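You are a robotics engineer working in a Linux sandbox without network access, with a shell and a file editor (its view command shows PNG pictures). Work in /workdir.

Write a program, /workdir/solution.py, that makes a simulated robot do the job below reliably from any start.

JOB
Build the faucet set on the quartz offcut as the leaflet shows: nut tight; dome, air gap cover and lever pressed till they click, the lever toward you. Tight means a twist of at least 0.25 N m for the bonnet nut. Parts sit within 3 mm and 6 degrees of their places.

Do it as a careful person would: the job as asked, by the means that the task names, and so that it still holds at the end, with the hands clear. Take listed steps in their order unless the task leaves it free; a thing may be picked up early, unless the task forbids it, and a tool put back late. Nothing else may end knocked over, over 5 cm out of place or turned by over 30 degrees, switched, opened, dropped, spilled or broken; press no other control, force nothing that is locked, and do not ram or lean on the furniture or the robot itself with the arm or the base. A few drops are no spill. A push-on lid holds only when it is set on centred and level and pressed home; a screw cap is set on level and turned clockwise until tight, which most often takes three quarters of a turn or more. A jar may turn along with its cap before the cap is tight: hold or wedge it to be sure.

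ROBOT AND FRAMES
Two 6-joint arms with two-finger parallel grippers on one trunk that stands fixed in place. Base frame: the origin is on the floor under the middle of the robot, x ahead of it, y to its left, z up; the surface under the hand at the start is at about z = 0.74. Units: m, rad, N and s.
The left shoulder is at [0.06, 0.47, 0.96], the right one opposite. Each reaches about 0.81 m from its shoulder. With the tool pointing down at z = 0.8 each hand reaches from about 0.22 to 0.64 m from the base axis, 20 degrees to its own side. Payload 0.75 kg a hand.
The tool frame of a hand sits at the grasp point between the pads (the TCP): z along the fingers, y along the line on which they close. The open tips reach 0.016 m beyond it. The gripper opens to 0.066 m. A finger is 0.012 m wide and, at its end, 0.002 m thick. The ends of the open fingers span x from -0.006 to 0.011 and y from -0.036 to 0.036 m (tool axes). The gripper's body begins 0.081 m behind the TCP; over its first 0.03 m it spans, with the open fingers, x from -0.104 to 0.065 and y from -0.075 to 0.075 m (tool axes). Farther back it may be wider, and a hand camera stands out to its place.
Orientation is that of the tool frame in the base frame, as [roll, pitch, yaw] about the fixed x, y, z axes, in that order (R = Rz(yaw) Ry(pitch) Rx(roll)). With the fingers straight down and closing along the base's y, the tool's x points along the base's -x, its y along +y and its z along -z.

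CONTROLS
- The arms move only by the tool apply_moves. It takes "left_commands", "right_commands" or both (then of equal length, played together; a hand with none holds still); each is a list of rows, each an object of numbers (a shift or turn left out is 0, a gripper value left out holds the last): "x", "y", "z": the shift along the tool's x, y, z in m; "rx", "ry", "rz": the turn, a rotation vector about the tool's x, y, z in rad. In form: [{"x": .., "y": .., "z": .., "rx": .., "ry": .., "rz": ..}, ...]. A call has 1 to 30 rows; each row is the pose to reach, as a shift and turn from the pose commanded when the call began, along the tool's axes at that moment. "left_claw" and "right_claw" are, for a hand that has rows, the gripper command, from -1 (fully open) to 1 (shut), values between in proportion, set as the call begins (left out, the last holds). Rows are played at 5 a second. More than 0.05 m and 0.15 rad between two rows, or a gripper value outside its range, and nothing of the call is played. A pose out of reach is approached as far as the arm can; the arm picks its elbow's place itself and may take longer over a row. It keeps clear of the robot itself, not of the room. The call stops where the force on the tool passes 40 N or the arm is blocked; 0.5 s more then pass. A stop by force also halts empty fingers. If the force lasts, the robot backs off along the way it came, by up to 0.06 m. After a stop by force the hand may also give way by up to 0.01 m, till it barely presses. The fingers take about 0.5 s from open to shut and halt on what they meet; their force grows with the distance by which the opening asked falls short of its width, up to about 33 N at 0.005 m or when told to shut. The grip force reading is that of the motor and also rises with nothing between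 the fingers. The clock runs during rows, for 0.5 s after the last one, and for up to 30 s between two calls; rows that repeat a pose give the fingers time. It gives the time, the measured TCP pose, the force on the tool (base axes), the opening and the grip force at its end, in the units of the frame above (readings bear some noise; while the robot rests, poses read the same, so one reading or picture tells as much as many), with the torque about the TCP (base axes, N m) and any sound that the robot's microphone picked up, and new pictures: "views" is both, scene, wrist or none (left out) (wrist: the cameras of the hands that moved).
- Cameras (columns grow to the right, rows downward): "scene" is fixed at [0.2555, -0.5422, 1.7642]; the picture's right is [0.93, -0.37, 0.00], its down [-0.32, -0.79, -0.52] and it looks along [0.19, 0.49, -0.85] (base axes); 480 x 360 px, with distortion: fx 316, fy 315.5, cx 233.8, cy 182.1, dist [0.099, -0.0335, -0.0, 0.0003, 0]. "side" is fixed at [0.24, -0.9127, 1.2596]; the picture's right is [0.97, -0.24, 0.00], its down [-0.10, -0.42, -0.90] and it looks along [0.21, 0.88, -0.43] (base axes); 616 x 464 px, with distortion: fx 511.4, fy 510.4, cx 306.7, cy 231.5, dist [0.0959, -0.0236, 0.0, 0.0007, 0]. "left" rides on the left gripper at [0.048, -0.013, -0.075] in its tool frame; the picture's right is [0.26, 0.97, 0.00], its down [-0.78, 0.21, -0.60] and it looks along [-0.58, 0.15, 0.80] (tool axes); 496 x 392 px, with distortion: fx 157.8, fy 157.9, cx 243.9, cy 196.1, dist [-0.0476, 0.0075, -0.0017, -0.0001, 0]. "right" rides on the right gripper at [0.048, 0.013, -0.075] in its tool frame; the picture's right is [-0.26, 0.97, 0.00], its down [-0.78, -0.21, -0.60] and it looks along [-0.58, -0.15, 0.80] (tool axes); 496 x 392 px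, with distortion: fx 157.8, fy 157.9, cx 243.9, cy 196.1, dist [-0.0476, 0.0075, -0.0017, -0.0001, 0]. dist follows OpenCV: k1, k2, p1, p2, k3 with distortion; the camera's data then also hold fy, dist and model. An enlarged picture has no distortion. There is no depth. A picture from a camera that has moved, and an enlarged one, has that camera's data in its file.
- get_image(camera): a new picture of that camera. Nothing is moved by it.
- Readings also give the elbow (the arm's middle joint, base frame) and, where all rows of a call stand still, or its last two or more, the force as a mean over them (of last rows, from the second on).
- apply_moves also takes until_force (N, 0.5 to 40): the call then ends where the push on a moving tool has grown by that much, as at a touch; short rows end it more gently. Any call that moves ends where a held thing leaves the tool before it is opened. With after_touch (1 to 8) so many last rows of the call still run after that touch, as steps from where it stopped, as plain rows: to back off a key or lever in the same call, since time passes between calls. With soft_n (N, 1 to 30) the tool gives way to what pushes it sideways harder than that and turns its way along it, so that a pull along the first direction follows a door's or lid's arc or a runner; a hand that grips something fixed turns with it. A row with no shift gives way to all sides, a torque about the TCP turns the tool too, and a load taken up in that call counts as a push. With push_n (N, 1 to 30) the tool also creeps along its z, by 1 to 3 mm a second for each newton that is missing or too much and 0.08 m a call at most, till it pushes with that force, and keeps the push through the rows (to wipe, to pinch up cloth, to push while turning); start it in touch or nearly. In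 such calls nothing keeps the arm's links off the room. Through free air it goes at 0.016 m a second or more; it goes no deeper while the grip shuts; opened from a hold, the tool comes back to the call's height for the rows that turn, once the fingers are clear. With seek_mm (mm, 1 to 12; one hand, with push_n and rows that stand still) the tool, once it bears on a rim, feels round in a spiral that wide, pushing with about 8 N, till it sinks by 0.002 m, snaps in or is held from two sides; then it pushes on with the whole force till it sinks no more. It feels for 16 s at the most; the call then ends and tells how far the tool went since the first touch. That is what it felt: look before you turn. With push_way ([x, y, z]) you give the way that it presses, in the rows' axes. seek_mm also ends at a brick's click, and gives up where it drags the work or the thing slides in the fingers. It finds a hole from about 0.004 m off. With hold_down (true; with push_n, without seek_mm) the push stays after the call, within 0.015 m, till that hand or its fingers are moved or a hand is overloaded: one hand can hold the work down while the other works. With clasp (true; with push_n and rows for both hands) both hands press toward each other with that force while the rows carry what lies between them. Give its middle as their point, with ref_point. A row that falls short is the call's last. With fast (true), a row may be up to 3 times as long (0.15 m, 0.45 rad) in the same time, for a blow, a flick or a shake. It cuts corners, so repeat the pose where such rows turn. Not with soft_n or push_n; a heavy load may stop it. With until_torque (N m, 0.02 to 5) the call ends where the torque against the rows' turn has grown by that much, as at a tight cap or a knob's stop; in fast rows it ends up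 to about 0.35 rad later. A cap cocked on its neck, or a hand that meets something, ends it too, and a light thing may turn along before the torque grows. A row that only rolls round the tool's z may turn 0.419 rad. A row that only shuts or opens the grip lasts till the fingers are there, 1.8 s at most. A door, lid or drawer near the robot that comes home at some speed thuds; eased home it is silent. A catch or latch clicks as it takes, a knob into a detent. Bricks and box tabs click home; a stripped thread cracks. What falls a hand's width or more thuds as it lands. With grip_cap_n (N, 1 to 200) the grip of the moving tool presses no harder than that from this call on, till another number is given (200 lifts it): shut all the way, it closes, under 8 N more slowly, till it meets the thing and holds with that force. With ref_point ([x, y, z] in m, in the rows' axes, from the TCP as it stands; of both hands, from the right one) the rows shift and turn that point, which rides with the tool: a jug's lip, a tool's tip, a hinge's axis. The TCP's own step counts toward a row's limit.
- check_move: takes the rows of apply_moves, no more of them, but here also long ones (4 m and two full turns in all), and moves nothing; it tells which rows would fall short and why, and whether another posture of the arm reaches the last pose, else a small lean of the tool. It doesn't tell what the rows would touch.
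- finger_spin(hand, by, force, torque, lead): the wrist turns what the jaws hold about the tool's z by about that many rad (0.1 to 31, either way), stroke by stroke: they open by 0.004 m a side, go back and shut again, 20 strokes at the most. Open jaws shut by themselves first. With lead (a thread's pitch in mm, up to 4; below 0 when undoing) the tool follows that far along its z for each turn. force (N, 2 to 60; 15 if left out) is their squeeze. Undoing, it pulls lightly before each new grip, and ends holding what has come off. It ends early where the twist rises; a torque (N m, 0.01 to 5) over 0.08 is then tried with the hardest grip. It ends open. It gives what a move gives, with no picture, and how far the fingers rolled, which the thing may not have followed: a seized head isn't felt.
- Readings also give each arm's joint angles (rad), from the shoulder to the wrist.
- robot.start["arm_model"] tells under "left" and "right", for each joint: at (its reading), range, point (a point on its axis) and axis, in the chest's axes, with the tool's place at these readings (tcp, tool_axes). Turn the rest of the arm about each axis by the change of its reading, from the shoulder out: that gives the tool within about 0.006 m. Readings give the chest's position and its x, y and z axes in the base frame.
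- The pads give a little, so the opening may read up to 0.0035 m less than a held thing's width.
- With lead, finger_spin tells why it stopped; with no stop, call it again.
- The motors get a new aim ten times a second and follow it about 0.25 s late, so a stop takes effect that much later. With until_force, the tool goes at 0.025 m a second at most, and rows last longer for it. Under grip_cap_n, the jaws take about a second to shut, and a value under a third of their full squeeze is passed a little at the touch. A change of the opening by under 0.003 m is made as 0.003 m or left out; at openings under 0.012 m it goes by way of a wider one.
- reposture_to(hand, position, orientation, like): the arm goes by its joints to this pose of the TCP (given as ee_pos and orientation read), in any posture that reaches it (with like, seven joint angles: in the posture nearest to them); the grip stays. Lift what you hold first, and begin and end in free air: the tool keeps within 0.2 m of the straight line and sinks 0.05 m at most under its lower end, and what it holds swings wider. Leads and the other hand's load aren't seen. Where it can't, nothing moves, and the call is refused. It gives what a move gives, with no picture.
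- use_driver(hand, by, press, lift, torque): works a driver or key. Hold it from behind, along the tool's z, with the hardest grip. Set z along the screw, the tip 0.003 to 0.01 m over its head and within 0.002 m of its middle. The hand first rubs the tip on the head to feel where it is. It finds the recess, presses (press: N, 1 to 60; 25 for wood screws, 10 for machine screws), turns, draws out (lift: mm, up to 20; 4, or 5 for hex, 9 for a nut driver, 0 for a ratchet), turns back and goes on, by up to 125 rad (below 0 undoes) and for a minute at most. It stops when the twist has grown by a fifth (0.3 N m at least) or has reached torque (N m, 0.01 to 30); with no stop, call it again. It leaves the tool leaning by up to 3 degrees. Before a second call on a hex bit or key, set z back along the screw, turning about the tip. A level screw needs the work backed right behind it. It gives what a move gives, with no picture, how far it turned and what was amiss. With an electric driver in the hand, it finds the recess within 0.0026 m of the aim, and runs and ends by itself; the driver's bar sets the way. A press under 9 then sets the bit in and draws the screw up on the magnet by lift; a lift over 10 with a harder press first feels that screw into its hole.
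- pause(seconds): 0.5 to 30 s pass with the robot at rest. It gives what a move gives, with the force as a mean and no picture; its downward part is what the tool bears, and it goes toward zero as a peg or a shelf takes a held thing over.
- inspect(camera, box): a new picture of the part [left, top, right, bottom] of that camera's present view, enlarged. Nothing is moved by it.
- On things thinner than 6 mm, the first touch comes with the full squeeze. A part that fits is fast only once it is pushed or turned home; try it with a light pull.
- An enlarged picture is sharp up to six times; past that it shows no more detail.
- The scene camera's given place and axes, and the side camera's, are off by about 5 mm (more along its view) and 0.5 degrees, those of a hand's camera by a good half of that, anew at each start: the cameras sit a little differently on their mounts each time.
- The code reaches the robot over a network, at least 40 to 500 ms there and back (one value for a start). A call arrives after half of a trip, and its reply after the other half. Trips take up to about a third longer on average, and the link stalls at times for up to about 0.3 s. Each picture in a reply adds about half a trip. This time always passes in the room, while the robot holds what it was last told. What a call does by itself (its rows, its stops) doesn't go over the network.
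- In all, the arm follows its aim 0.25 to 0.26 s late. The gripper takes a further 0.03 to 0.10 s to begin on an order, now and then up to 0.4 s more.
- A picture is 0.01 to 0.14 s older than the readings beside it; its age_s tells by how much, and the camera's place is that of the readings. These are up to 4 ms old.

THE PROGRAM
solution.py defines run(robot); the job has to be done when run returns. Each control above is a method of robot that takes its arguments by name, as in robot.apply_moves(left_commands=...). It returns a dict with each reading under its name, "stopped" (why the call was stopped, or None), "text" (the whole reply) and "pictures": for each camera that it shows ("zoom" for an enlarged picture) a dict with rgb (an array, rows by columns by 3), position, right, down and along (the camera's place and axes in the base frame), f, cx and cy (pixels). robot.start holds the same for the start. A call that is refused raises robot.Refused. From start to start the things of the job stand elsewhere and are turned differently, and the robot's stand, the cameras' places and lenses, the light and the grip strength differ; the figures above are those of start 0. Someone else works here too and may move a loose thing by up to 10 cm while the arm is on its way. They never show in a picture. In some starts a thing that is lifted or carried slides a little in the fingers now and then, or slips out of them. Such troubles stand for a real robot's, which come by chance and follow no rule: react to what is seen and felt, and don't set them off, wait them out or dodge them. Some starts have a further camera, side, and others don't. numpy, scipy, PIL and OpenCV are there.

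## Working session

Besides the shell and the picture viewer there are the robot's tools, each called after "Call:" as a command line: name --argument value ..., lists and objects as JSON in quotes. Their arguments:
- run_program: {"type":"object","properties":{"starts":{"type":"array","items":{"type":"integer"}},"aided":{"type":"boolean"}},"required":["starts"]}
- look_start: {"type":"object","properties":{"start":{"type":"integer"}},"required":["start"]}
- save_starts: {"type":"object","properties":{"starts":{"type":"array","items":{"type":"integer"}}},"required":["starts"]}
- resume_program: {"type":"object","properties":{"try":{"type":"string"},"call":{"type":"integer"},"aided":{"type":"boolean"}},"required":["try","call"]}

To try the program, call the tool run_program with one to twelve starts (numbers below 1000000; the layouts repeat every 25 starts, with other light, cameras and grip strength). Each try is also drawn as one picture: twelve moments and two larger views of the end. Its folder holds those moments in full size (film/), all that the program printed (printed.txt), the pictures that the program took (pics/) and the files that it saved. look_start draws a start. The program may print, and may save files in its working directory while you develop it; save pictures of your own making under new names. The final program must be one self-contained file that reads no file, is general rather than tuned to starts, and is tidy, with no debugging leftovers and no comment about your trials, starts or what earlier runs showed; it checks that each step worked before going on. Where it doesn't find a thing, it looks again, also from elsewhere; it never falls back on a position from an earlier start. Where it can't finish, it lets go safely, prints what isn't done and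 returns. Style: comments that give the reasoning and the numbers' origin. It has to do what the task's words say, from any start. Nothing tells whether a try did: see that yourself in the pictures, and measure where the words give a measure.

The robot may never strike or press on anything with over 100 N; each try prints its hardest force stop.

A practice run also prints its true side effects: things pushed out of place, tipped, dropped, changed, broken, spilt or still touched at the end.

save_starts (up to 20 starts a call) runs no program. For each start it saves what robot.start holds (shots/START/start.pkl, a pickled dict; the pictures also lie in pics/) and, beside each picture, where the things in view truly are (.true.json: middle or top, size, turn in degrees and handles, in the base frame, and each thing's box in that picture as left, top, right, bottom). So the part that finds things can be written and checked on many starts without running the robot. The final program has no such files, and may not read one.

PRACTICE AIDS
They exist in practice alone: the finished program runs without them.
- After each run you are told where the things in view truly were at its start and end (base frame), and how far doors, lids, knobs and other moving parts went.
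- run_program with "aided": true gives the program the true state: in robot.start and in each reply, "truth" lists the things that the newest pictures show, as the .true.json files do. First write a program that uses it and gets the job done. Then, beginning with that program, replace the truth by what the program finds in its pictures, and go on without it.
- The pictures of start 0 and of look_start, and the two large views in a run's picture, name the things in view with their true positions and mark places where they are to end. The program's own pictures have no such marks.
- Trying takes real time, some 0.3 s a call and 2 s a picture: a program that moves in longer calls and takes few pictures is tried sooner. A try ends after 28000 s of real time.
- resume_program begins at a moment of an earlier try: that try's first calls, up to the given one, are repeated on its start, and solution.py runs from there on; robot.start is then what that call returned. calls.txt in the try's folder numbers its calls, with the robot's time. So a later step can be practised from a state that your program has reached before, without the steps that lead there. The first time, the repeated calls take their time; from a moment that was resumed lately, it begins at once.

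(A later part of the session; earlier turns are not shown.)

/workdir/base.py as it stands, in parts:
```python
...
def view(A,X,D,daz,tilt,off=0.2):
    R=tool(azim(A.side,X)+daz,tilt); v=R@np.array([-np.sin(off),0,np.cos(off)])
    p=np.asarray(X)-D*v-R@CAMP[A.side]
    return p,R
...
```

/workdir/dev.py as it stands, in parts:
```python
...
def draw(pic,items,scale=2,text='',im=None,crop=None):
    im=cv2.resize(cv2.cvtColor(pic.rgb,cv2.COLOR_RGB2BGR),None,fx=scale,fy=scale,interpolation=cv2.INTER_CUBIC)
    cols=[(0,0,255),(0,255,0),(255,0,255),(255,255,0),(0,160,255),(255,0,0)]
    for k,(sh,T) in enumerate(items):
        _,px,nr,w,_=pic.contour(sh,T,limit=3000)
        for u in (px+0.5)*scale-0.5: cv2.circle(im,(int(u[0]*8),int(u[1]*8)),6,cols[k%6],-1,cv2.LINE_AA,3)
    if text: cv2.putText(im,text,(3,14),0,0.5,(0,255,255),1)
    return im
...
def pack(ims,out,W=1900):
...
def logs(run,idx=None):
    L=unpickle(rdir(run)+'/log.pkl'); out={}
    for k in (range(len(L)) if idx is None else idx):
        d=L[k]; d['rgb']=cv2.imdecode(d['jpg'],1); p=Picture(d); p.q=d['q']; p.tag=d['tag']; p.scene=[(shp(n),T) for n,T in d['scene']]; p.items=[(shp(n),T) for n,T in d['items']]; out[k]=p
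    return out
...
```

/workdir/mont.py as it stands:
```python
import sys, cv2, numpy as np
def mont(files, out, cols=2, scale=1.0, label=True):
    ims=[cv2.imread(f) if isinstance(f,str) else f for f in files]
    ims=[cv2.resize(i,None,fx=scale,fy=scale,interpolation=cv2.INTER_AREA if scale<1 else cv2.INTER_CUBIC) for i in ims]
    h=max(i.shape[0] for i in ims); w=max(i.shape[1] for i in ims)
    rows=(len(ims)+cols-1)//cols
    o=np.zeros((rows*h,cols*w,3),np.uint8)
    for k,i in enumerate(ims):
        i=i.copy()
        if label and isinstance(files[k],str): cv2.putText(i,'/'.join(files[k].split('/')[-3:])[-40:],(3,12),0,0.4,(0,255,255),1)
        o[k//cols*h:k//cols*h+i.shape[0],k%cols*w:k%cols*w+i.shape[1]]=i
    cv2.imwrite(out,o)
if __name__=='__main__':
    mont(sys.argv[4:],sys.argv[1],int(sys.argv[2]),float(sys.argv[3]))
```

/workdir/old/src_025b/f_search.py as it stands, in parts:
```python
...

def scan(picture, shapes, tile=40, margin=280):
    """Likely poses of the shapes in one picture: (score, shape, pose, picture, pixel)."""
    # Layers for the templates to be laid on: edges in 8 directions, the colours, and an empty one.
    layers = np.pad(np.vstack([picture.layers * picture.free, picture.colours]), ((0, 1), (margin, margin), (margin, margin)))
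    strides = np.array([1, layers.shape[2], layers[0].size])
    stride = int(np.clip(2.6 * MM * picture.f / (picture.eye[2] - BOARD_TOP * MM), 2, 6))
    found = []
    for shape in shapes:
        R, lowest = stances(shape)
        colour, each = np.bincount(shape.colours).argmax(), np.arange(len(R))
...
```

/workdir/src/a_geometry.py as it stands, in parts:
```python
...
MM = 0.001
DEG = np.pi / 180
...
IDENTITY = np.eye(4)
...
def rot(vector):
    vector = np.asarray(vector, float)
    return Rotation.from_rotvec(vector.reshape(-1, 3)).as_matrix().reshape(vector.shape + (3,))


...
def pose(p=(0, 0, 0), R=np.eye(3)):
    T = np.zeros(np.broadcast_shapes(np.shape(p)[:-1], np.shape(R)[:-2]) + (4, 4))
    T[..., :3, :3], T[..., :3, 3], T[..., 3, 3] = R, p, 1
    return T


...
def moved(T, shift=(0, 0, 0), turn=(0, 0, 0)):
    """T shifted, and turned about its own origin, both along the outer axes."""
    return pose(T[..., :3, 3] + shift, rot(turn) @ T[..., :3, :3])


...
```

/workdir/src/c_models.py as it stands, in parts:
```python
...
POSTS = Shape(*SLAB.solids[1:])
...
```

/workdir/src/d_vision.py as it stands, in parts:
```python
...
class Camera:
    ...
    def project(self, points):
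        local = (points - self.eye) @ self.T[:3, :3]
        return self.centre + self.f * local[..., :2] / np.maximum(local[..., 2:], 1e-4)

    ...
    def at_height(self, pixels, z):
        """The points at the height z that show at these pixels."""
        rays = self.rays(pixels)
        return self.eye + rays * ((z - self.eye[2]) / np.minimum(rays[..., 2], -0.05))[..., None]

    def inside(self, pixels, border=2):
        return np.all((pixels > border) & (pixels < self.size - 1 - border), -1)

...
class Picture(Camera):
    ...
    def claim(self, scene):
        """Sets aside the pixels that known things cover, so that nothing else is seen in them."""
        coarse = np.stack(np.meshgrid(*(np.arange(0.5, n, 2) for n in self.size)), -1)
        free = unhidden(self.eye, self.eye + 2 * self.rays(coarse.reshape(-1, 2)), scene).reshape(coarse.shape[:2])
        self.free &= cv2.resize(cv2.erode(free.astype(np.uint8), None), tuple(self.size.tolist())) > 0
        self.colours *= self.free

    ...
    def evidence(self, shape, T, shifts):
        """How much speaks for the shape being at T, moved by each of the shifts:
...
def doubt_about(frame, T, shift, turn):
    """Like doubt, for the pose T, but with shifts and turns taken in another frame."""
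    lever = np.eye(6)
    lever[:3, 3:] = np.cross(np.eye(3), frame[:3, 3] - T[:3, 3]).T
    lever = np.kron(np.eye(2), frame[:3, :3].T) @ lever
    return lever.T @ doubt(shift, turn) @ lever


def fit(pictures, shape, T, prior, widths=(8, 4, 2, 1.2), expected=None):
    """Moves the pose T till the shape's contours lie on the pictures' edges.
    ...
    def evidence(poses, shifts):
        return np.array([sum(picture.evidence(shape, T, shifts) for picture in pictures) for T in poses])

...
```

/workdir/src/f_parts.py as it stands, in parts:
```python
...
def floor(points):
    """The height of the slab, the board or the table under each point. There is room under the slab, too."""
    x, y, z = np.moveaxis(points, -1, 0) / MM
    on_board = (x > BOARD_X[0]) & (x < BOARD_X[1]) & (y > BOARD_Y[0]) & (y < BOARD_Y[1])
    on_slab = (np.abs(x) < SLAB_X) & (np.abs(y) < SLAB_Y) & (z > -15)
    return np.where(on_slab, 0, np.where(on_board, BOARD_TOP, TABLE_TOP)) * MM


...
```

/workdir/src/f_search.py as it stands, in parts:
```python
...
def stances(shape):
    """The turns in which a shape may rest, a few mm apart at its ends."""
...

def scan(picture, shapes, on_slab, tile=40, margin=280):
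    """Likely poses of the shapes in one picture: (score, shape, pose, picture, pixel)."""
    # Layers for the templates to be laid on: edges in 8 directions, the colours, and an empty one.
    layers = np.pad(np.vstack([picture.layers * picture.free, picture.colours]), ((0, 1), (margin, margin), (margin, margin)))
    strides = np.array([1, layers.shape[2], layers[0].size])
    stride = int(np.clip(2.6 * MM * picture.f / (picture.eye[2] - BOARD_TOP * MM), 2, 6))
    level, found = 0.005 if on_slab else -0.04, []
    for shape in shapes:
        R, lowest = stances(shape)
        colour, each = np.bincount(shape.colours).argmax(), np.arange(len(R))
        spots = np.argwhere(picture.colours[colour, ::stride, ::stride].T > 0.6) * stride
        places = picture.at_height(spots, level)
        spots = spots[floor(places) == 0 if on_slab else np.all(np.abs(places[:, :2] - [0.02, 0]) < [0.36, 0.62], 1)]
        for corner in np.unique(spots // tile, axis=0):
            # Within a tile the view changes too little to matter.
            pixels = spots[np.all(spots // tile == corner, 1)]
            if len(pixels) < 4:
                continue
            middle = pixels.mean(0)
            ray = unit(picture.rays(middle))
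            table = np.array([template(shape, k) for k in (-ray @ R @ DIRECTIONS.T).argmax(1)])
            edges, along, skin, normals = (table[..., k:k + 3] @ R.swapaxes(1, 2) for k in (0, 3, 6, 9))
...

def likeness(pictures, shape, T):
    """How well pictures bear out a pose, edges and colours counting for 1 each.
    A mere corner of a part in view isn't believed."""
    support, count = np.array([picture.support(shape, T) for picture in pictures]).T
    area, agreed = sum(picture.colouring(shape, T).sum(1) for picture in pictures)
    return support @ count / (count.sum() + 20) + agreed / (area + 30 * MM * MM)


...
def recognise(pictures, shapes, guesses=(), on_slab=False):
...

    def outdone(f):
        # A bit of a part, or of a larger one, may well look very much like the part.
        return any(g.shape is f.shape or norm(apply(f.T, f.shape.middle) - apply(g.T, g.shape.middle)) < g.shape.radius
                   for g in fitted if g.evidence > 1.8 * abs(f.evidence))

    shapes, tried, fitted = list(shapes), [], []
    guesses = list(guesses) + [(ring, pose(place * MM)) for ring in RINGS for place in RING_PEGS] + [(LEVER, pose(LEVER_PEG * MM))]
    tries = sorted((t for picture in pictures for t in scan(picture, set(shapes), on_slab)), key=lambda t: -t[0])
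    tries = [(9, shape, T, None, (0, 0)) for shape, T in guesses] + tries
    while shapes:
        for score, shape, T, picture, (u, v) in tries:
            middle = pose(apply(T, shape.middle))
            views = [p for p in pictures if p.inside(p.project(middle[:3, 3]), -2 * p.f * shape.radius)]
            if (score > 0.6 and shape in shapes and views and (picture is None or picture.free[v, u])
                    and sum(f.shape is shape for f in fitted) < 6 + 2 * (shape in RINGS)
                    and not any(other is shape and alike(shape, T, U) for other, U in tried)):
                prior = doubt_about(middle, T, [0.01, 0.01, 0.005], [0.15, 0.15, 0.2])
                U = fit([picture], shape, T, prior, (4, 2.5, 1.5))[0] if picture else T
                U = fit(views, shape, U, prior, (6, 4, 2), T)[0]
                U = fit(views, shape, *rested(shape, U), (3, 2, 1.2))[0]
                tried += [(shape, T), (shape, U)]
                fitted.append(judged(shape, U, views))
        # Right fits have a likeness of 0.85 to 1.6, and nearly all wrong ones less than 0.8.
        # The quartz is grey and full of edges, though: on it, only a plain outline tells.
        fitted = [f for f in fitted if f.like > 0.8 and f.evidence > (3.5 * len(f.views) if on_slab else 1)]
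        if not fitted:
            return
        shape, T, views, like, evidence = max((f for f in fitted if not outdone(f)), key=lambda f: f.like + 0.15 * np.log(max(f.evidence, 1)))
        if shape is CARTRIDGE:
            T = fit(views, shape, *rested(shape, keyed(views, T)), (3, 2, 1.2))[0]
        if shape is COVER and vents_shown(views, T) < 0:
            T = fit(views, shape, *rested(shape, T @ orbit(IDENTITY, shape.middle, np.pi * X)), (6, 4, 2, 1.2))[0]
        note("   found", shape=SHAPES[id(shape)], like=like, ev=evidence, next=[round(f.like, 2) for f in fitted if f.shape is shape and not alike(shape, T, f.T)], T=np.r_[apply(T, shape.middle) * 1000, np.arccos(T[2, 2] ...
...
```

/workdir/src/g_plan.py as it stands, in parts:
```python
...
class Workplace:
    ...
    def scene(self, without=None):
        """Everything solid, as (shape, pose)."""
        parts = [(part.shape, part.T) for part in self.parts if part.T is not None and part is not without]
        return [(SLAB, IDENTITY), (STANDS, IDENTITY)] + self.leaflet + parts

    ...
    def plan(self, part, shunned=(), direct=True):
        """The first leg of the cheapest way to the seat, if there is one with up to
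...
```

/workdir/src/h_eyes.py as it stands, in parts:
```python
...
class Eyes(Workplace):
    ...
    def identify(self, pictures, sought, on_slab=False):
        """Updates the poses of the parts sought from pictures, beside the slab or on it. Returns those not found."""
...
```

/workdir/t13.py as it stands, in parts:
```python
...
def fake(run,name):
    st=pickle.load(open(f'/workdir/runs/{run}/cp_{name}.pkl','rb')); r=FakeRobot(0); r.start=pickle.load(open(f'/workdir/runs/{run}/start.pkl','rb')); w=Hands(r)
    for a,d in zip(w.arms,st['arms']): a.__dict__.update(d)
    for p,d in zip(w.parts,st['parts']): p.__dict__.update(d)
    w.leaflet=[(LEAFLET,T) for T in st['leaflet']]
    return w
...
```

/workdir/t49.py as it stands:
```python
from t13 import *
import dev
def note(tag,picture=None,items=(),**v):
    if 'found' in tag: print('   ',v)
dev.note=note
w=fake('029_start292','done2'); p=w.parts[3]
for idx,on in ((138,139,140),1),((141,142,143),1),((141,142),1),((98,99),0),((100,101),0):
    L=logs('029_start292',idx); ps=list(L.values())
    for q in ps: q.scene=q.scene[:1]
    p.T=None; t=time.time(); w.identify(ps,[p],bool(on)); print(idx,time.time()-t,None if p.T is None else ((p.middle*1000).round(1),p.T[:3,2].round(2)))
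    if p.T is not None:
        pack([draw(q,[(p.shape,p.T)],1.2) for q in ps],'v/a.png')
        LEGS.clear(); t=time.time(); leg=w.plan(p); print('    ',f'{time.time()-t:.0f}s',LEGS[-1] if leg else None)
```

```bash
cd /workdir; cat src/d_vision.py; cat > t50.py <<'E'
from t13 import *
w=fake('029_start292','done2'); p=w.parts[3]
L=logs('029_start292',(141,142,143)); ps=list(L.values())
known=[(POSTS,IDENTITY)]+[(q.shape,q.T) for q in w.parts if q.mounted]
for q in ps:
    q.scene=q.scene[:1]+known; q.claim(q.scene)
T=pose([-0.004,0.063,0.02],rot(45*DEG*X))
prior=doubt_about(T,T,[0.01,0.01,0.005],[0.15,0.15,0.2])
U=fit(ps,p.shape,T,prior,(12,8,6,4,2))[0]
print(U[:3,3],U[:3,2],likeness(ps,p.shape,U),[q.evidence(p.shape,U,np.zeros((1,3)))[0] for q in ps])
for q in ps:
    for t in sorted(scan(q,{p.shape},True),key=lambda t:-t[0])[:5]: print(round(t[0],2),(t[2][:3,3]*1000).round(),t[2][:3,2].round(2),t[4],q.free[t[4][1],t[4][0]])
    print()
ims=[draw(q,[(p.shape,U)],1.2) for q in ps]+[cv2.cvtColor((q.colours[np.bincount(p.shape.colours).argmax()]*255).astype(np.uint8),cv2.COLOR_GRAY2BGR) for q in ps]
pack(ims,'v/a.png')
E
timeout 500 python t50.py
```

```text
# ----------------------------------------------------------------------------
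# Pictures, and fitting a solid's edges to them
# ----------------------------------------------------------------------------

SLOPE_UNIT = np.float32(1e-4)      # slopes of brightness are kept as 16-bit multiples of this


def sample(image, pixels):
    """The image's values at pixels (..., 2), interpolated."""
    flat = pixels.reshape(-1, 2).astype(np.float32)
    padded = np.vstack([flat, np.zeros((-len(flat) % 512 or 512, 2), np.float32)]).reshape(-1, 512, 2)
    values = cv2.remap(image, padded, None, cv2.INTER_LINEAR, borderMode=cv2.BORDER_REPLICATE)
    return values.reshape(-1, *image.shape[2:])[:len(flat)].reshape(pixels.shape[:-1] + image.shape[2:])


def ramp(x, low, high):
    return np.clip((x - low) / (high - low), 0, 1)


def mirrors_wood(normals, rays):
    """Where chrome shows the table or the furniture; elsewhere it shows the grey room."""
    return rays[..., 2] - 2 * np.sum(rays * normals, -1) * normals[..., 2] < 0.35


class Camera:
    """An undistorted camera. Its pose has x to the right, y down and z along
    the view; `scene` lists what may hide other things."""

    def __init__(self, T, f, centre, size):
        self.T, self.f, self.centre, self.size, self.scene = T, f, np.array(centre), np.array(size), []

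    @property
    def eye(self):
        return self.T[:3, 3]

    def project(self, points):
        local = (points - self.eye) @ self.T[:3, :3]
        return self.centre + self.f * local[..., :2] / np.maximum(local[..., 2:], 1e-4)

    def rays(self, pixels):
        flat = (pixels - self.centre) / self.f
        return np.concatenate([flat, np.ones_like(flat[..., :1])], -1) @ self.T[:3, :3].T

    def at_height(self, pixels, z):
        """The points at the height z that show at these pixels."""
        rays = self.rays(pixels)
        return self.eye + rays * ((z - self.eye[2]) / np.minimum(rays[..., 2], -0.05))[..., None]

    def inside(self, pixels, border=2):
        return np.all((pixels > border) & (pixels < self.size - 1 - border), -1)

    def seen(self, shape, T, points, outward):
        # Lifted off their own surface, so that this can't hide them.
        lifted = points + 0.2 * MM * outward + 0.5 * MM * unit(self.eye - points)
        return unhidden(self.eye, lifted, [(shape, T)] + self.scene)

    def contour(self, shape, T, limit=500):
        """The shape's visible edges: points, pixels, unit normals in the
        picture (outward on the outline), weights and rows in shape.edges."""
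        E = shape.edges
        to_eye = (self.eye - T[:3, 3]) @ T[:3, :3] - E[:, :3]
        front_a, front_b = (np.einsum("ij,ij->i", to_eye, E[:, k:k + 3]) > 0 for k in (6, 9))
        weight = np.where(front_a != front_b, np.maximum(E[:, 12], 0.7), E[:, 12] * front_a)
        rows = np.flatnonzero(weight > 0)
        rows = rows[self.inside(self.project(apply(T, E[rows, :3])))]
        rows = rows[::1 + len(rows) // (2 * limit)]
        outward = unit(E[rows, 6:9] + E[rows, 9:12]) @ T[:3, :3].T
        points = apply(T, E[rows, :3])
        clear = self.seen(shape, T, points, outward)
        rows, points, outward = rows[clear], points[clear], outward[clear]
        pixels = self.project(points)
        along = unit(self.project(points + 1e-4 * E[rows, 3:6] @ T[:3, :3].T) - pixels)
        normals = along[:, ::-1] * [1, -1]
        flipped = np.einsum("ij,ij->i", normals, self.project(points + 1e-4 * outward) - pixels) < 0
        return points, pixels, np.where(flipped[:, None], -normals, normals), weight[rows], rows

    def surface(self, shape, T):
        """The visible rows of shape.skin, placed at T, and the area that each shows the camera."""
        skin = transformed(shape.skin, T)
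        facing = np.einsum("ij,ij->i", unit(self.eye - skin[:, :3]), skin[:, 3:6])
        rows = np.flatnonzero((facing > 0.15) & self.inside(self.project(skin[:, :3])))
        rows = rows[self.seen(shape, T, skin[rows, :3], skin[rows, 3:6])]
        return rows, skin[rows], facing[rows] * skin[rows, 6]


class Picture(Camera):
    """An enlarged (hence undistorted) picture."""

    def __init__(self, data):
        axes = Rotation.from_matrix(np.column_stack([data["right"], data["down"], data["along"]])).as_matrix()
        super().__init__(pose(data["position"], axes), data["f"], (data["cx"], data["cy"]), data["rgb"].shape[1::-1])
        self.rgb = data["rgb"]
        # Ratios make contrast independent of the exposure. Shadows change only
        # the first of the three tones, so the two colour tones count for more.
        smooth = cv2.GaussianBlur(data["rgb"].astype(np.float32), (0, 0), 1.1) + 12
        mix = np.float32([[1 / 3, 1 / 3, 1 / 3], [1, 0, -1], [-0.5, 1, -0.5]])
        level = cv2.GaussianBlur(smooth, (0, 0), 5)
        self.slopes = [np.int16(cv2.Sobel(smooth, cv2.CV_32F, i, 1 - i, scale=1 / 8) / level @ mix.T * [1, 1.5, 1.5] / SLOPE_UNIT)
                       for i in (1, 0)]
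        # Colours are taken relative to the wood, which cancels the camera's cast.
        # From there grey lies at -0.28 in warmth, brass at 0.55 and blue at -1.1.
        tones = np.log(smooth) @ mix.T
        wood = tones[(tones[..., 0] > 4) & (tones[..., 1] > 0.14) & (tones[..., 1] < 0.6)]
        light, warm, green = np.moveaxis(tones - np.float32(np.median(wood, 0) if len(wood) > 2000 else [0, 0.3, 0.06]), -1, 0)
        grey = ramp(-warm, 0.08, 0.2) * ramp(warm, -0.7, -0.5) * ramp(np.abs(green + 0.04), 0.14, 0.08)
        # White plastic is brighter than the wood beside it, in the same shade; chrome only where it glints.
        wooden = ramp(np.abs(warm), 0.15, 0.08) + 1e-3
        white = grey * ramp(light - cv2.blur(light * wooden, (31, 31)) / cv2.blur(wooden, (31, 31)), 0, 0.15)
        self.colours = np.array([grey - 0.3 * white, 0.4 * grey + 0.6 * white,
                                 ramp(warm, 0.22, 0.36) * ramp(green, 0.05, 0.1),
                                 ramp(-warm, 0.5, 0.7) * ramp(green, -0.26, -0.18),
                                 ramp(-green, 0.15, 0.3) * ramp(warm, -0.35, -0.1), ramp(-light, 0.6, 1)], np.float16)
        self.free = np.ones(light.shape, bool)

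    @cached_property
    def layers(self):
        """For edges square to each of 8 directions, how much more of one each pixel shows than those round it."""
        dx, dy = (slope * SLOPE_UNIT for slope in self.slopes)
        slopes = [norm(dx * np.cos(a) + dy * np.sin(a)) for a in np.arange(8, dtype=np.float32) * np.pi / 8]
        strengths = [np.maximum(across - slopes[k - 4], 0) / (across + 0.02) for k, across in enumerate(slopes)]
        layers = np.array([cv2.GaussianBlur(s, (0, 0), 1.3) - cv2.blur(s, (25, 25)) for s in strengths], np.float16)
        return np.pad(layers[:, 1:-1, 1:-1], ((0, 0), (1, 1), (1, 1)))

    def claim(self, scene):
        """Sets aside the pixels that known things cover, so that nothing else is seen in them."""
        coarse = np.stack(np.meshgrid(*(np.arange(0.5, n, 2) for n in self.size)), -1)
        free = unhidden(self.eye, self.eye + 2 * self.rays(coarse.reshape(-1, 2)), scene).reshape(coarse.shape[:2])
        self.free &= cv2.resize(cv2.erode(free.astype(np.uint8), None), tuple(self.size.tolist())) > 0
        self.colours *= self.free

    def colouring(self, shape, T):
        """The visible area of each colour, and how much of it shows that colour."""
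        rows, skin, facing = self.surface(shape, T)
        facing[shape.chrome[rows] & mirrors_wood(skin[:, 3:6], unit(skin[:, :3] - self.eye))] = 0
        u, v = self.project(skin[:, :3]).round().astype(int).T
        found = self.colours[shape.colours[rows], v, u]
        return np.array([np.bincount(shape.colours[rows], weights, DARK + 1) for weights in (facing, facing * found)], float)

    def edges_across(self, pixels, normals, reach):
        """Along each normal, the offsets of the edges that run square to it,
        and their strengths from 0 to 1."""
        offsets = np.arange(-reach - 1, reach + 2)
        at = pixels[:, None] + offsets[:, None] * normals[:, None]
        dx, dy = (sample(slope, at) * SLOPE_UNIT for slope in self.slopes)
        nx, ny = normals[:, 0, None, None], normals[:, 1, None, None]
        across, along = norm(dx * nx + dy * ny), norm(dy * nx - dx * ny)
        before, here, after = across[:, :-2], across[:, 1:-1], across[:, 2:]
        peak = (here >= before) & (here > after) & self.inside(at[:, 1:-1], 1)
        # Grain gives about 0.005 a pixel, chrome's side against the board 0.02.
        square = np.maximum(here - 2 * along[:, 1:-1], 0)
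        strength = peak * square / (here + 0.02)
        fraction = 0.5 * (before - after) / np.minimum(before - 2 * here + after, -1e-9)
        keep = np.argsort(-strength, 1)[:, :6]
        return (np.take_along_axis(offsets[1:-1] + np.clip(fraction, -0.5, 0.5), keep, 1),
                np.take_along_axis(strength, keep, 1))

    def motion(self, points, normals, pivot):
        """Pixels along the normals for a small shift and turn about the pivot."""
        local = (points - self.eye) @ self.T[:3, :3]
        g = np.column_stack([normals, -np.einsum("ij,ij->i", normals, local[:, :2]) / local[:, 2]])
        g = (g * self.f / local[:, 2:]) @ self.T[:3, :3].T
        return np.hstack([g, np.cross(points - pivot, g)])

    def support(self, shape, T, width=1.5):
        """How much of the shape's contour lies on edges (0 to 1), and how many
        samples of it are in sight."""
        _, pixels, normals, weight, _ = self.contour(shape, T)
        if len(pixels) < 8:
            return 0.0, len(pixels)
        offsets, strength = self.edges_across(pixels, normals, int(3 * width))
        found = (strength * np.exp(-0.5 * (offsets / width) ** 2)).max(1)
        return float(found @ weight / weight.sum()), len(pixels)

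    def evidence(self, shape, T, shifts):
        """How much speaks for the shape being at T, moved by each of the shifts:
        about 1 for every 80 pixels of contour that lie on a plain edge."""
        points, pixels, normals, weight, _ = self.contour(shape, T, 120)
        # An edge counts once, however many rims of a part seen edge-on crowd onto it.
        apart = pixels[:, None] - pixels
        nearness = (apart ** 2).sum(-1) / 8 ** 2 + (apart * normals).sum(-1) ** 2 / 2 ** 2
        weight = weight / (np.exp(-0.5 * nearness) * (normals @ normals.T) ** 2).sum(1)
        local, shifts = (np.float32(x @ self.T[:3, :3]).T for x in (points - self.eye, shifts))
        x, y, z = local[:, None] + shifts[..., None]
        # What leaves the picture meets its rim, where the layers are empty.
        u, v = (np.clip(w / z * np.float32(self.f) + np.float32(middle + 0.5), 0, size - 1).astype(np.int32)
                for w, middle, size in zip((x, y), self.centre, self.size))
        return self.layers[np.round(bearing(normals) / np.pi * 8).astype(int) % 8, v, u] @ weight

    def align(self, shape, T, reach):
        """T, shifted across the view by up to so many pixels to put its contour on edges."""
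        _, pixels, normals, weight, _ = self.contour(shape, T, 150)
        if not len(pixels):
            return T
        shifts = np.mgrid[-reach:reach + 1:2, -reach:reach + 1:2].reshape(2, -1).T
        at = pixels + shifts[:, None]
        dx, dy = (sample(cv2.GaussianBlur(slope, (0, 0), 1.5), at) * SLOPE_UNIT for slope in self.slopes)
        nx, ny = normals[:, :1], normals[:, 1:]
        across, along = norm(dx * nx + dy * ny), norm(dy * nx - dx * ny)
        best = shifts[np.argmax(((across - along) / (across + along + 0.015) * self.inside(at)) @ weight)]
        return moved(T, self.T[:3, :2] @ best * ((apply(T, shape.middle) - self.eye) @ self.T[:3, 2]) / self.f)


def doubt(shift, turn):
    """Information matrix for standard deviations (a number or one an axis)."""
    return np.diag(1 / np.r_[np.broadcast_to(shift, 3), np.broadcast_to(turn, 3)] ** 2)


def doubt_about(frame, T, shift, turn):
    """Like doubt, for the pose T, but with shifts and turns taken in another frame."""
    lever = np.eye(6)
    lever[:3, 3:] = np.cross(np.eye(3), frame[:3, 3] - T[:3, 3]).T
    lever = np.kron(np.eye(2), frame[:3, :3].T) @ lever
    return lever.T @ doubt(shift, turn) @ lever


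def fit(pictures, shape, T, prior, widths=(8, 4, 2, 1.2), expected=None):
    """Moves the pose T till the shape's contours lie on the pictures' edges.

    Each contour point is drawn to the edges near it, within a width (pixels)
    that shrinks round by round; the prior ties the pose to the expected one.
    Returns the pose and its information matrix.
    """
    expected = T if expected is None else expected
    information = prior
    for width in widths:
        parts = []
        for picture in pictures:
            points, pixels, normals, weight, _ = picture.contour(shape, T)
            if len(points):
                # Neighbouring samples share their errors: a picture counts as 60 of them.
                parts.append((picture.motion(points, normals, T[:3, 3]), weight * min(1, 60 / weight.sum()),
                              *picture.edges_across(pixels, normals, int(2.5 * width) + 2)))
        if not parts:
            break
        J, weight, offsets, strength = (np.concatenate(column) for column in zip(*parts))
        away, step = difference(T, expected), np.zeros(6)
        for w in np.linspace(width, max(0.55 * width, 1.0), 6):
            pull = strength ** 2 * np.exp(-0.5 * ((offsets - (J @ step)[:, None]) / w) ** 2)
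            total = pull.sum(1)
            trust = weight * total / (total + 0.12) / (0.5 * w) ** 2
            information = prior + J.T @ (trust[:, None] * J)
            step = np.linalg.solve(information, J.T @ (trust * (pull * offsets).sum(1) / (total + 1e-9)) - prior @ away)
        T = moved(T, step[:3], step[3:])
    return T, information


def fanned(unit_turn, reach, count):
    """Turns either way as far as the reach: fine below the unit, ever coarser beyond."""
    return unit_turn * np.sinh(np.linspace(-1, 1, count) * np.arcsinh(reach / unit_turn))


def hunt(pictures, shape, expected, prior, poses, reaches, axes=np.eye(3), loyalty=0.5):
    """The pose that pictures bear out best, and the evidence for it.

    Each of the poses is tried with all shifts up to the reaches along the
    axes, and the best few tries are fitted. Straying from the expected pose
    costs only a logarithm, times the loyalty: things are mostly where they
    were, but what has slipped may have gone far.
    """
    def square(deviations):
        return np.sum(deviations @ prior * deviations, -1)

    def evidence(poses, shifts):
        return np.array([sum(picture.evidence(shape, T, shifts) for picture in pictures) for T in poses])

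    rates = np.vstack([picture.motion(*picture.contour(shape, expected)[:3:2], 0)[:, :3] @ axes for picture in pictures])
    if not len(rates):
        return expected, 0.0
    # From one shift to the next the contour moves by 2 pixels.
    counts = 1 + 2 * np.ceil(np.sqrt((rates ** 2).mean(0)) * reaches / 2).astype(int)
    shifts = np.stack(np.meshgrid(*map(np.linspace, -np.array(reaches), reaches, counts)), -1).reshape(-1, 3) @ axes.T
    deviations = np.array([difference(T, expected) for T in poses])[:, None] + np.pad(shifts, ((0, 0), (0, 3)))
    scores = evidence(poses, shifts) - loyalty * np.log1p(square(deviations))
    fits = [fit(pictures, shape, expected, prior, (10, 6, 4, 2, 1.2))[0]]
    for _ in range(4):
        i, j = np.unravel_index(scores.argmax(), scores.shape)
        scores[square(deviations - deviations[i, j]) < 3 ** 2] = -np.inf
        fits.append(fit(pictures, shape, moved(poses[i], shifts[j]), prior, (3, 2, 1.2))[0])
    found = evidence(fits, np.zeros((1, 3)))[:, 0]
    best = np.argmax(found - loyalty * np.log1p(square(np.array([difference(T, expected) for T in fits]))))
    return fits[best], found[best]
[-0.004  0.064  0.022] [-0.17  -0.792  0.587] 0.8930598155175296 [np.float64(4.134237870756736), np.float64(4.303750843758069), np.float64(2.3836823733113026)]
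0.96 [-39. 114.  18.] [0.12 0.66 0.74] [360 219] True
0.9 [ -0. -50.  27.] [0.17 0.98 0.  ] [ 57 162] True
0.89 [ -1. -50.  27.] [-0.17  0.98  0.  ] [ 51 156] True
0.88 [-37. 114.  18.] [-0.12  0.66  0.74] [360 216] True
0.88 [-48.  77.  27.] [-0.77  0.64  0.  ] [333 165] True

1.16 [-71.  48.  24.] [0.89 0.   0.45] [174 132] True
1.12 [-71.  67.  24.] [0.89 0.   0.45] [204  90] True
1.06 [35. 59. 18.] [0.67 0.   0.74] [294 252] True
1.06 [-70. -52.  24.] [0.89 0.   0.45] [ 42 321] True
1.05 [-71.  79.  24.] [0.89 0.   0.45] [225  60] True

1.05 [45. 24. 24.] [0.89 0.   0.45] [168 141] True
1.03 [46. 33. 24.] [0.89 0.   0.45] [165 162] True
0.97 [44.  9. 24.] [0.89 0.   0.45] [174 111] True
0.93 [41. 68. 27.] [-1.  0.  0.] [150 228] True
0.91 [40. 34. 24.] [0.84 0.3  0.45] [171 165] True
```

View /workdir/v/a.png

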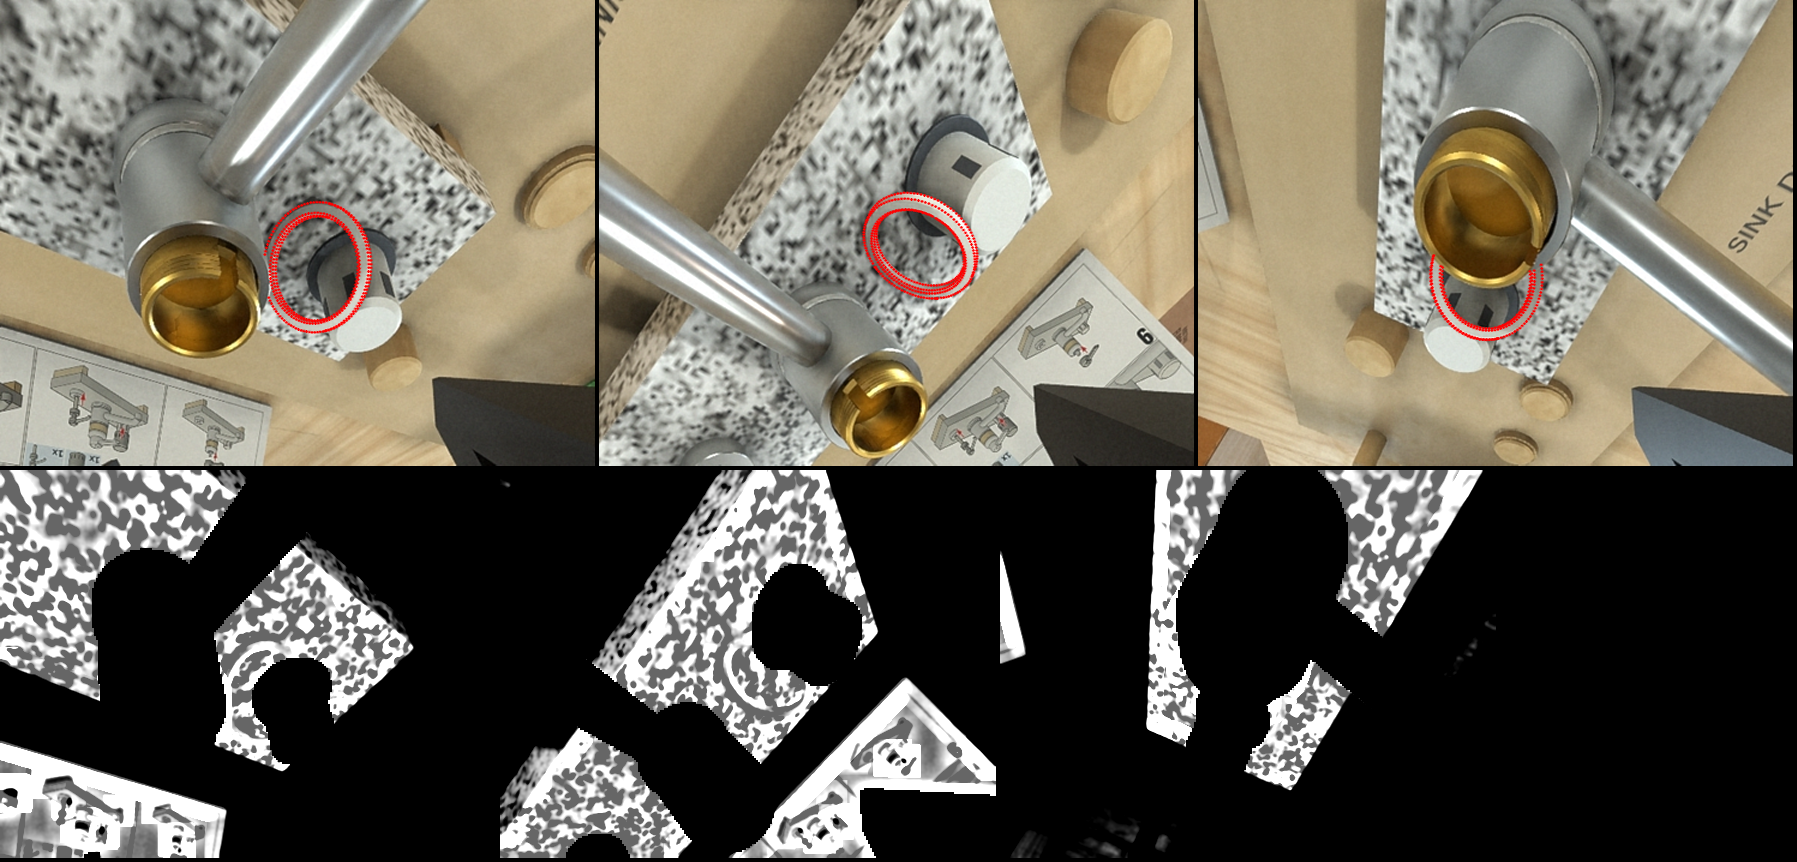

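```bash
cd /workdir; grep -nE "DROPPED|LOCATED|FAILED|DONE|found|identify" runs/026_start236/notes.txt | cut -c1-200 | head -90; cat > t51.py <<'E'
from t13 import *
w=fake('029_start292','done2'); p=w.parts[3]
L=logs('029_start292',(141,142,143)); ps=list(L.values())
known=[(POSTS,IDENTITY)]+[(q.shape,q.T) for q in w.parts if q.mounted]
for q in ps:
    q.scene=q.scene[:1]+known
shape=p.shape
R,low=stances(shape); print(len(R))
shifts=np.mgrid[-19:20:2,-19:20:2,:1].reshape(3,-1).T*MM
t=time.time(); out=[]
for x in (-40,0,40):
  for y in range(-120,121,40):
    for r,l in zip(R,low):
        T=pose([x*MM,y*MM,-l],r)
        s=sum(q.evidence(shape,T,shifts) for q in ps)
        out.append((s.max(),moved(T,shifts[s.argmax()])))
print(time.time()-t)
out.sort(key=lambda o:-o[0])
for s,T in out[:25]:
    prior=doubt_about(T,T,[0.01,0.01,0.005],[0.15,0.15,0.2])
    U=fit(ps,shape,T,prior,(6,4,2,1.2))[0]
    print(round(s,2),(T[:3,3]*1000).round(),T[:3,2].round(2),'->',(U[:3,3]*1000).round(),U[:3,2].round(2),round(sum(q.evidence(shape,U,np.zeros((1,3)))[0] for q in ps),1),round(likeness(ps,shape,U),2))
E
timeout 500 python t51.py
```

```text
1:[72]    found shape=DOME like=1.22 ev=12.48 next=[] T=[ -77.7 -323.6  -48.7    1.7   32.4]
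2:[72] #0 identify missing=[]
3:[72] #1 identify missing=[]
10:[87] DROPPED dome guess=[-25.6 -46.8   7.3]
11:[91]    found shape=DOME like=1.10 ev=12.80 next=[] T=[-27.  -46.8   6.4   0.9 -70.4]
12:[91] #5 identify missing=[]
13:[91] #6 identify missing=[]
14:[91] LOCATED dome at=[-27.  -46.8   6.4] tilt=0.94 true=[([-27.  -47.    6.5] 147.00 0)]
18:[95] FAILED dome what=False); w.pick(leg.arm, part, leg.grasp); w.sight_held(); w.put(leg.site)
27:[102]    found shape=BASE_RING like=1.60 ev=27.11 next=[] T=[-75.  215.7 -43.3   0.2   0. ]
28:[102] #9 identify missing=[]
29:[102] #10 identify missing=[]
30:[102] FAILED base ring what=Traceback (most recent call last):
36:[108]    found shape=BEARING_RING like=1.56 ev=21.21 next=[1.10] T=[-74.  385.  -46.5   1.   -0. ]
37:[108] #11 identify missing=[]
38:[108] #12 identify missing=[]
45:[121] FAILED lower bearing ring what=Traceback (most recent call last):
55:[135]    found shape=COVER like=1.43 ev=18.22 next=[0.86] T=[ 124.6 -360.7  -31.1    0.3   -2.9]
56:[135] #17 identify missing=[]
57:[135] #18 identify missing=[]
64:[151] DROPPED air gap cover guess=[-32.3 -52.   26.4]
65:[155] #22 identify missing=[air gap cover]
66:[155] #23 identify missing=[air gap cover]
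67:[159]    found shape=CARTRIDGE like=1.27 ev=10.97 next=[] T=[-118.8  -38.6  -18.7    0.3   88.5]
68:[159]    found shape=DOME like=1.13 ev=0.35 next=[1.06 0.94 1.02 1.05] T=[-166.5  651.4  -58.9   20.   -18.1]
69:[159]    found shape=COVER like=1.26 ev=2.36 next=[0.93 1.25] T=[-151.6 -128.4  -39.3   88.1    6.8]
70:[159] #24 identify missing=[]
71:[159] #25 identify missing=[]
72:[163]    found shape=COVER like=1.23 ev=12.68 next=[1.15 1.01 0.90] T=[-149.  -129.3  -34.1   89.   -28.3]
73:[163] #26 identify missing=[]
74:[163] #27 identify missing=[]
75:[163] LOCATED air gap cover at=[-149.  -129.3  -34.1] tilt=88.97 true=[([-170.  -145.   -33.5] -25.00 88)]
76:[163] DONE air gap cover
77:[167]    found shape=NUT like=1.53 ev=36.98 next=[1.04 0.96] T=[-157.8 -286.1  -45.5   24.  -155.8]
78:[167] #28 identify missing=[]
79:[167] #29 identify missing=[]
86:[183] DROPPED nut guess=[-25.4 -45.6  21.9]
87:[187]    found shape=NUT like=1.15 ev=34.26 next=[] T=[-23.3 -49.1  21.   19.6  21.2]
88:[187] #33 identify missing=[]
89:[187] #34 identify missing=[]
90:[187] LOCATED nut at=[-23.3 -49.1  21. ] tilt=19.58 true=[([-45.  -65.   19.5] 0.00 20)]
99:[203] DONE nut
100:[207]    found shape=LEVER like=1.32 ev=21.35 next=[1.09 1.00 0.84 1.09] T=[ 119.3 -121.6  -38.7    0.9   74.1]
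101:[207] #39 identify missing=[]
102:[207] #40 identify missing=[]
108:[221] FAILED lever what=arm, part, leg.grasp); w.sight_held(); arm = leg.arm
73
10.278494358062744
6.77 [-5. 63. 24.] [-0.15 -0.88  0.45] -> [-4. 64. 22.] [-0.17 -0.8   0.58] 11.2 1.29
4.91 [-5. 61. 24.] [-0.45 -0.77  0.45] -> [-4. 64. 22.] [-0.17 -0.8   0.58] 11.0 1.29
4.1 [-1. 67. 18.] [-0.33 -0.58  0.74] -> [-4. 64. 22.] [-0.17 -0.8   0.58] 11.1 1.29
4.09 [-3. 65. 18.] [-0.12 -0.66  0.74] -> [-4. 64. 22.] [-0.17 -0.8   0.58] 11.0 1.29
4.0 [-1. 67. 18.] [-0.51 -0.43  0.74] -> [-4. 64. 22.] [-0.17 -0.8   0.58] 11.1 1.29
3.98 [-5. 59. 24.] [-0.45 -0.77  0.45] -> [-4. 64. 22.] [-0.17 -0.8   0.58] 10.9 1.29
3.86 [ 3. 65. 27.] [0.5  0.87 0.  ] -> [ 0. 66. 25.] [ 0.41  0.91 -0.05] 4.7 0.95
3.79 [-5. 61. 24.] [-0.68 -0.57  0.45] -> [-4. 63. 23.] [-0.24 -0.75  0.61] 10.7 1.25
3.62 [-5. 59. 24.] [-0.68 -0.57  0.45] -> [-4. 63. 23.] [-0.24 -0.75  0.61] 10.6 1.25
3.54 [35. 31. 27.] [0.5  0.87 0.  ] -> [36. 28. 28.] [0.67 0.73 0.14] 1.8 0.59
3.53 [ 3. 95.  0.] [0. 0. 1.] -> [ 3. 94.  0.] [0.   0.16 0.99] 3.3 0.78
3.51 [-3. 67. 27.] [0.17 0.98 0.  ] -> [ 0. 70. 22.] [ 0.36  0.93 -0.04] 6.0 0.97
3.48 [-39. 119.   0.] [0. 0. 1.] -> [-39. 119.  -4.] [-0.    0.05  1.  ] 2.3 0.78
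3.46 [-7. 65. 24.] [ 0.15 -0.88  0.45] -> [-4. 64. 22.] [-0.17 -0.8   0.58] 11.1 1.3
3.41 [-9. 59. 24.] [-0.84 -0.3   0.45] -> [-8. 55. 30.] [-0.6  -0.4   0.69] 7.1 1.1
3.36 [-25. 117.  10.] [-0.06  0.35  0.93] -> [-22. 121.   8.] [-0.    0.52  0.86] 2.1 0.85
3.27 [  5. 101.  27.] [0.77 0.64 0.  ] -> [ 13. 107.  11.] [0.78 0.62 0.04] 3.2 0.95
3.26 [39. 27. 27.] [0.77 0.64 0.  ] -> [37. 23. 30.] [0.85 0.51 0.12] 2.7 0.6
3.25 [ 13. 113.  24.] [0.45 0.77 0.45] -> [ 15. 124.  10.] [0.39 0.8  0.46] 1.6 0.67
3.24 [-33.  87.  27.] [0.17 0.98 0.  ] -> [-31.  90.  18.] [0.27 0.96 0.06] 1.2 0.78
3.23 [39. 25. 27.] [0.94 0.34 0.  ] -> [39. 22. 28.] [0.94 0.32 0.08] 2.8 0.6
3.22 [-5. 67. 18.] [ 0.12 -0.66  0.74] -> [-4. 64. 22.] [-0.17 -0.8   0.58] 10.9 1.29
3.11 [-3. 59. 18.] [-0.33 -0.58  0.74] -> [-4. 63. 23.] [-0.24 -0.75  0.61] 10.6 1.25
3.07 [-27. 135.  27.] [0.17 0.98 0.  ] -> [-29. 136.  22.] [0.31 0.95 0.1 ] 3.1 0.26
3.06 [-23.  77.  27.] [1. 0. 0.] -> [-23.  78.  23.] [ 0.99 -0.08 -0.13] 1.9 0.78
```

```bash
cd /workdir; python - <<'E'
p='src/f_search.py'
s=open(p).read()
s=s.replace('''def scan(picture, shapes, on_slab, tile=40, margin=280):
    """Likely poses of the shapes in one picture: (score, shape, pose, picture, pixel)."""''','''def scan(picture, shapes, tile=40, margin=280):
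    """Likely poses of the shapes on the board or the table, from one picture: (score, shape, pose, picture, pixel)."""''')
s=s.replace("level, found = 0.005 if on_slab else -0.04, []","level, found = -0.04, []")
s=s.replace('''        places = picture.at_height(spots, level)
        spots = spots[floor(places) == 0 if on_slab else np.all(np.abs(places[:, :2] - [0.02, 0]) < [0.36, 0.62], 1)]
''','''        spots = spots[np.all(np.abs(picture.at_height(spots, level)[:, :2] - [0.02, 0]) < [0.36, 0.62], 1)]
''')
s=s.replace('''def likeness(pictures, shape, T):''','''def comb(pictures, shapes):
    """Likely poses on the slab, in the same form. Colours tell nothing on the speckled grey
    quartz, so each stance is tried every 2 mm against the edges of all pictures at once."""
    shifts, found = np.mgrid[-19:20:2, -19:20:2, :1].reshape(3, -1).T * MM, []
    for place in np.mgrid[-40:41:40, -120:121:40, :1].reshape(3, -1).T * MM:
        for shape in shapes * all(picture.inside(picture.project(place), -20) for picture in pictures):
            for R, lowest in zip(*stances(shape)):
                T = pose(place - np.r_[(R @ shape.middle)[:2], lowest], R)
                scores = sum(picture.evidence(shape, T, shifts) for picture in pictures)
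                found.append((scores.max(), shape, moved(T, shifts[scores.argmax()]), None, (0, 0)))
    return found


def likeness(pictures, shape, T):''')
s=s.replace('''    tries = sorted((t for picture in pictures for t in scan(picture, set(shapes), on_slab)), key=lambda t: -t[0])
    tries = [(9, shape, T, None, (0, 0)) for shape, T in guesses] + tries
''','''    tries = comb(pictures, list(set(shapes))) if on_slab else [t for picture in pictures for t in scan(picture, set(shapes))]
    tries = [(9, shape, T, None, (0, 0)) for shape, T in guesses] + sorted(tries, key=lambda t: -t[0])
''')
s=s.replace('''        # The quartz is grey and full of edges, though: on it, only a plain outline tells.
        fitted = [f for f in fitted if f.like > 0.8 and f.evidence > (3.5 * len(f.views) if on_slab else 1)]''','''        # The quartz passes for any grey part, though, and its speckles give an evidence of up to 1.5 a view.
        fitted = [f for f in fitted if f.like > 0.8 and f.evidence > (2.5 * len(f.views) if on_slab else 1)]''')
open(p,'w').write(s)
E
timeout 500 python t49.py; grep -nE "found|identify" runs/025_start236/notes.txt | sed -n '28,80p' | cut -c1-150 | grep -B1 -A1 -E "found|missing=\[lower" | head -50
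```

```text
(138, 139, 140) 13.440989255905151 None
    {'shape': 'BEARING_RING', 'like': np.float64(0.8979745004861758), 'ev': np.float64(11.014001759774047), 'next': [], 'T': array([  -4.118,   62.598,   22.92 ,   54.646, -106.214])}
(141, 142, 143) 11.022444248199463 (array([-4.1, 62.6, 22.9]), array([-0.17, -0.8 ,  0.58]))
46:[73] #33 identify missing=[]
73:[113]    found shape=BEARING_RING like=1.47 ev=21.27 next=[0.95] T=[-73.8 385.5 -45.    1.5   0.1]
74:[113] #45 identify missing=[]
75:[113] #46 identify missing=[]
85:[135]    found shape=BEARING_RING like=1.46 ev=23.60 next=[] T=[-204.7  116.9  -65.9    0.2    0.3]
86:[135] #51 identify missing=[]Traceback (most recent call last):
  File "/workdir/t49.py", line 13, in <module>
    LEGS.clear(); t=time.time(); leg=w.plan(p); print('    ',f'{time.time()-t:.0f}s',LEGS[-1] if leg else None)
                                                                                     ~~~~^^^^
IndexError: list index out of range
```

```bash
cd /workdir; cat > t49.py <<'E'
from t13 import *
import dev
def note(tag,picture=None,items=(),**v):
    if 'found' in tag or 'plan' in tag: print('   ',v)
dev.note=note
def case(run,cp,k,sets,log=None,plan=True):
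    w=fake(run,cp); p=w.parts[k]
    for idx in sets:
        L=logs(log or run,idx); ps=list(L.values())
        for q in ps: q.scene=q.scene[:1]
        p.T=None; t=time.time(); w.identify(ps,[p],True); print(run,p.name,idx,round(time.time()-t),None if p.T is None else ((p.middle*1000).round(1),p.T[:3,2].round(2)))
        if p.T is not None and plan:
            t=time.time(); leg=w.plan(p); print('    ',f'{time.time()-t:.0f}s',bool(leg))
case('029_start292','done2',3,[(141,142,143),(141,142)])
case('025_start236','ready',6,[(5,6)],'026_start236',False)
case('025_start236','ready',5,[(33,34)],'026_start236',False)
case('025_start236','ready',8,[(22,23)],'026_start236',False)
for k in 0,4,5,6,7,8,9: case('029_start292','done2',k,[(138,139,140),(141,142,143)],plan=False)
E
timeout 570 python t49.py; grep -nE "TROUBLE|CHECKP" runs/025_start236/notes.txt | head
```

```text
    {'shape': 'BEARING_RING', 'like': np.float64(0.8979745004861758), 'ev': np.float64(11.014001759774047), 'next': [], 'T': array([  -4.118,   62.598,   22.92 ,   54.646, -106.214])}
029_start292 upper bearing ring (141, 142, 143) 11 (array([-4.1, 62.6, 22.9]), array([-0.17, -0.8 ,  0.58]))
    {'legs': [('left', '', 18, 70, [0.0, 0.0], -90, np.float64(0.4), np.float64(1.1))]}
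     0s True
    {'shape': 'BEARING_RING', 'like': np.float64(0.9436460021547882), 'ev': np.float64(8.648866097906364), 'next': [], 'T': array([  -4.127,   62.619,   23.149,   54.646, -106.902])}
029_start292 upper bearing ring (141, 142) 8 (array([-4.1, 62.6, 23.1]), array([-0.17, -0.8 ,  0.58]))
    {'legs': [('left', '', 18, 70, [0.0, 0.0], -90, np.float64(0.4), np.float64(1.1))]}
     0s True
    {'shape': 'DOME', 'like': np.float64(1.1023499606101685), 'ev': np.float64(12.864033115264036), 'next': [np.float64(0.9)], 'T': array([-27.04 , -46.765,   6.413,   0.911, 101.11 ])}
025_start236 dome (5, 6) 7 (array([-27. , -46.8,   6.4]), array([-0.01,  0.01,  1.  ]))
    {'shape': 'NUT', 'like': np.float64(1.1498226601447663), 'ev': np.float64(34.510964331896986), 'next': [], 'T': array([ -23.348,  -49.097,   20.98 ,   19.6  , -124.562])}
025_start236 nut (33, 34) 7 (array([-23.3, -49.1,  21. ]), array([-0.24, -0.23,  0.94]))
025_start236 air gap cover (22, 23) 4 None
029_start292 base ring (138, 139, 140) 25 None
    {'shape': 'BEARING_RING', 'like': np.float64(0.8979745004861758), 'ev': np.float64(11.014001759774047), 'next': [], 'T': array([  -4.118,   62.598,   22.92 ,   54.646, -106.214])}
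029_start292 base ring (141, 142, 143) 21 None
029_start292 cartridge (138, 139, 140) 7 None
029_start292 cartridge (141, 142, 143) 5 None
029_start292 nut (138, 139, 140) 12 None
029_start292 nut (141, 142, 143) 9 None
029_start292 dome (138, 139, 140) 12 None
029_start292 dome (141, 142, 143) 7 None
    {'shape': 'LEVER', 'like': np.float64(1.1251049826916617), 'ev': np.float64(5.638908635655273), 'next': [], 'T': array([ 103.844, -231.274,  -51.636,    3.724,    1.839])}
029_start292 lever (138, 139, 140) 30 (array([ 103.8, -231.3,  -51.6]), array([-0.06, -0.03,  1.  ]))
029_start292 lever (141, 142, 143) 27 None
029_start292 air gap cover (138, 139, 140) 4 None
029_start292 air gap cover (141, 142, 143) 4 None
029_start292 soap pump (138, 139, 140) 85 None
029_start292 soap pump (141, 142, 143) 60 None
43:[68] CHECKPOINT ready clock=157.50 cpu=74.14 MB=316
72:[108] CHECKPOINT done0 clock=264.80 cpu=81.10 MB=316
96:[147] TROUBLE what=stopped in row 20 (right hand): the held thing left the tool; the commanded pose is now the measured one
103:[156] TROUBLE what=the lower bearing ring isn't where it was
110:[164] TROUBLE what=the lower bearing ring isn't where it was
117:[172] TROUBLE what=the lower bearing ring isn't where it was
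124:[180] TROUBLE what=the lower bearing ring isn't where it was
131:[188] TROUBLE what=the lower bearing ring isn't where it was
138:[196] TROUBLE what=the lower bearing ring isn't where it was
145:[204] TROUBLE what=the lower bearing ring isn't where it was
```

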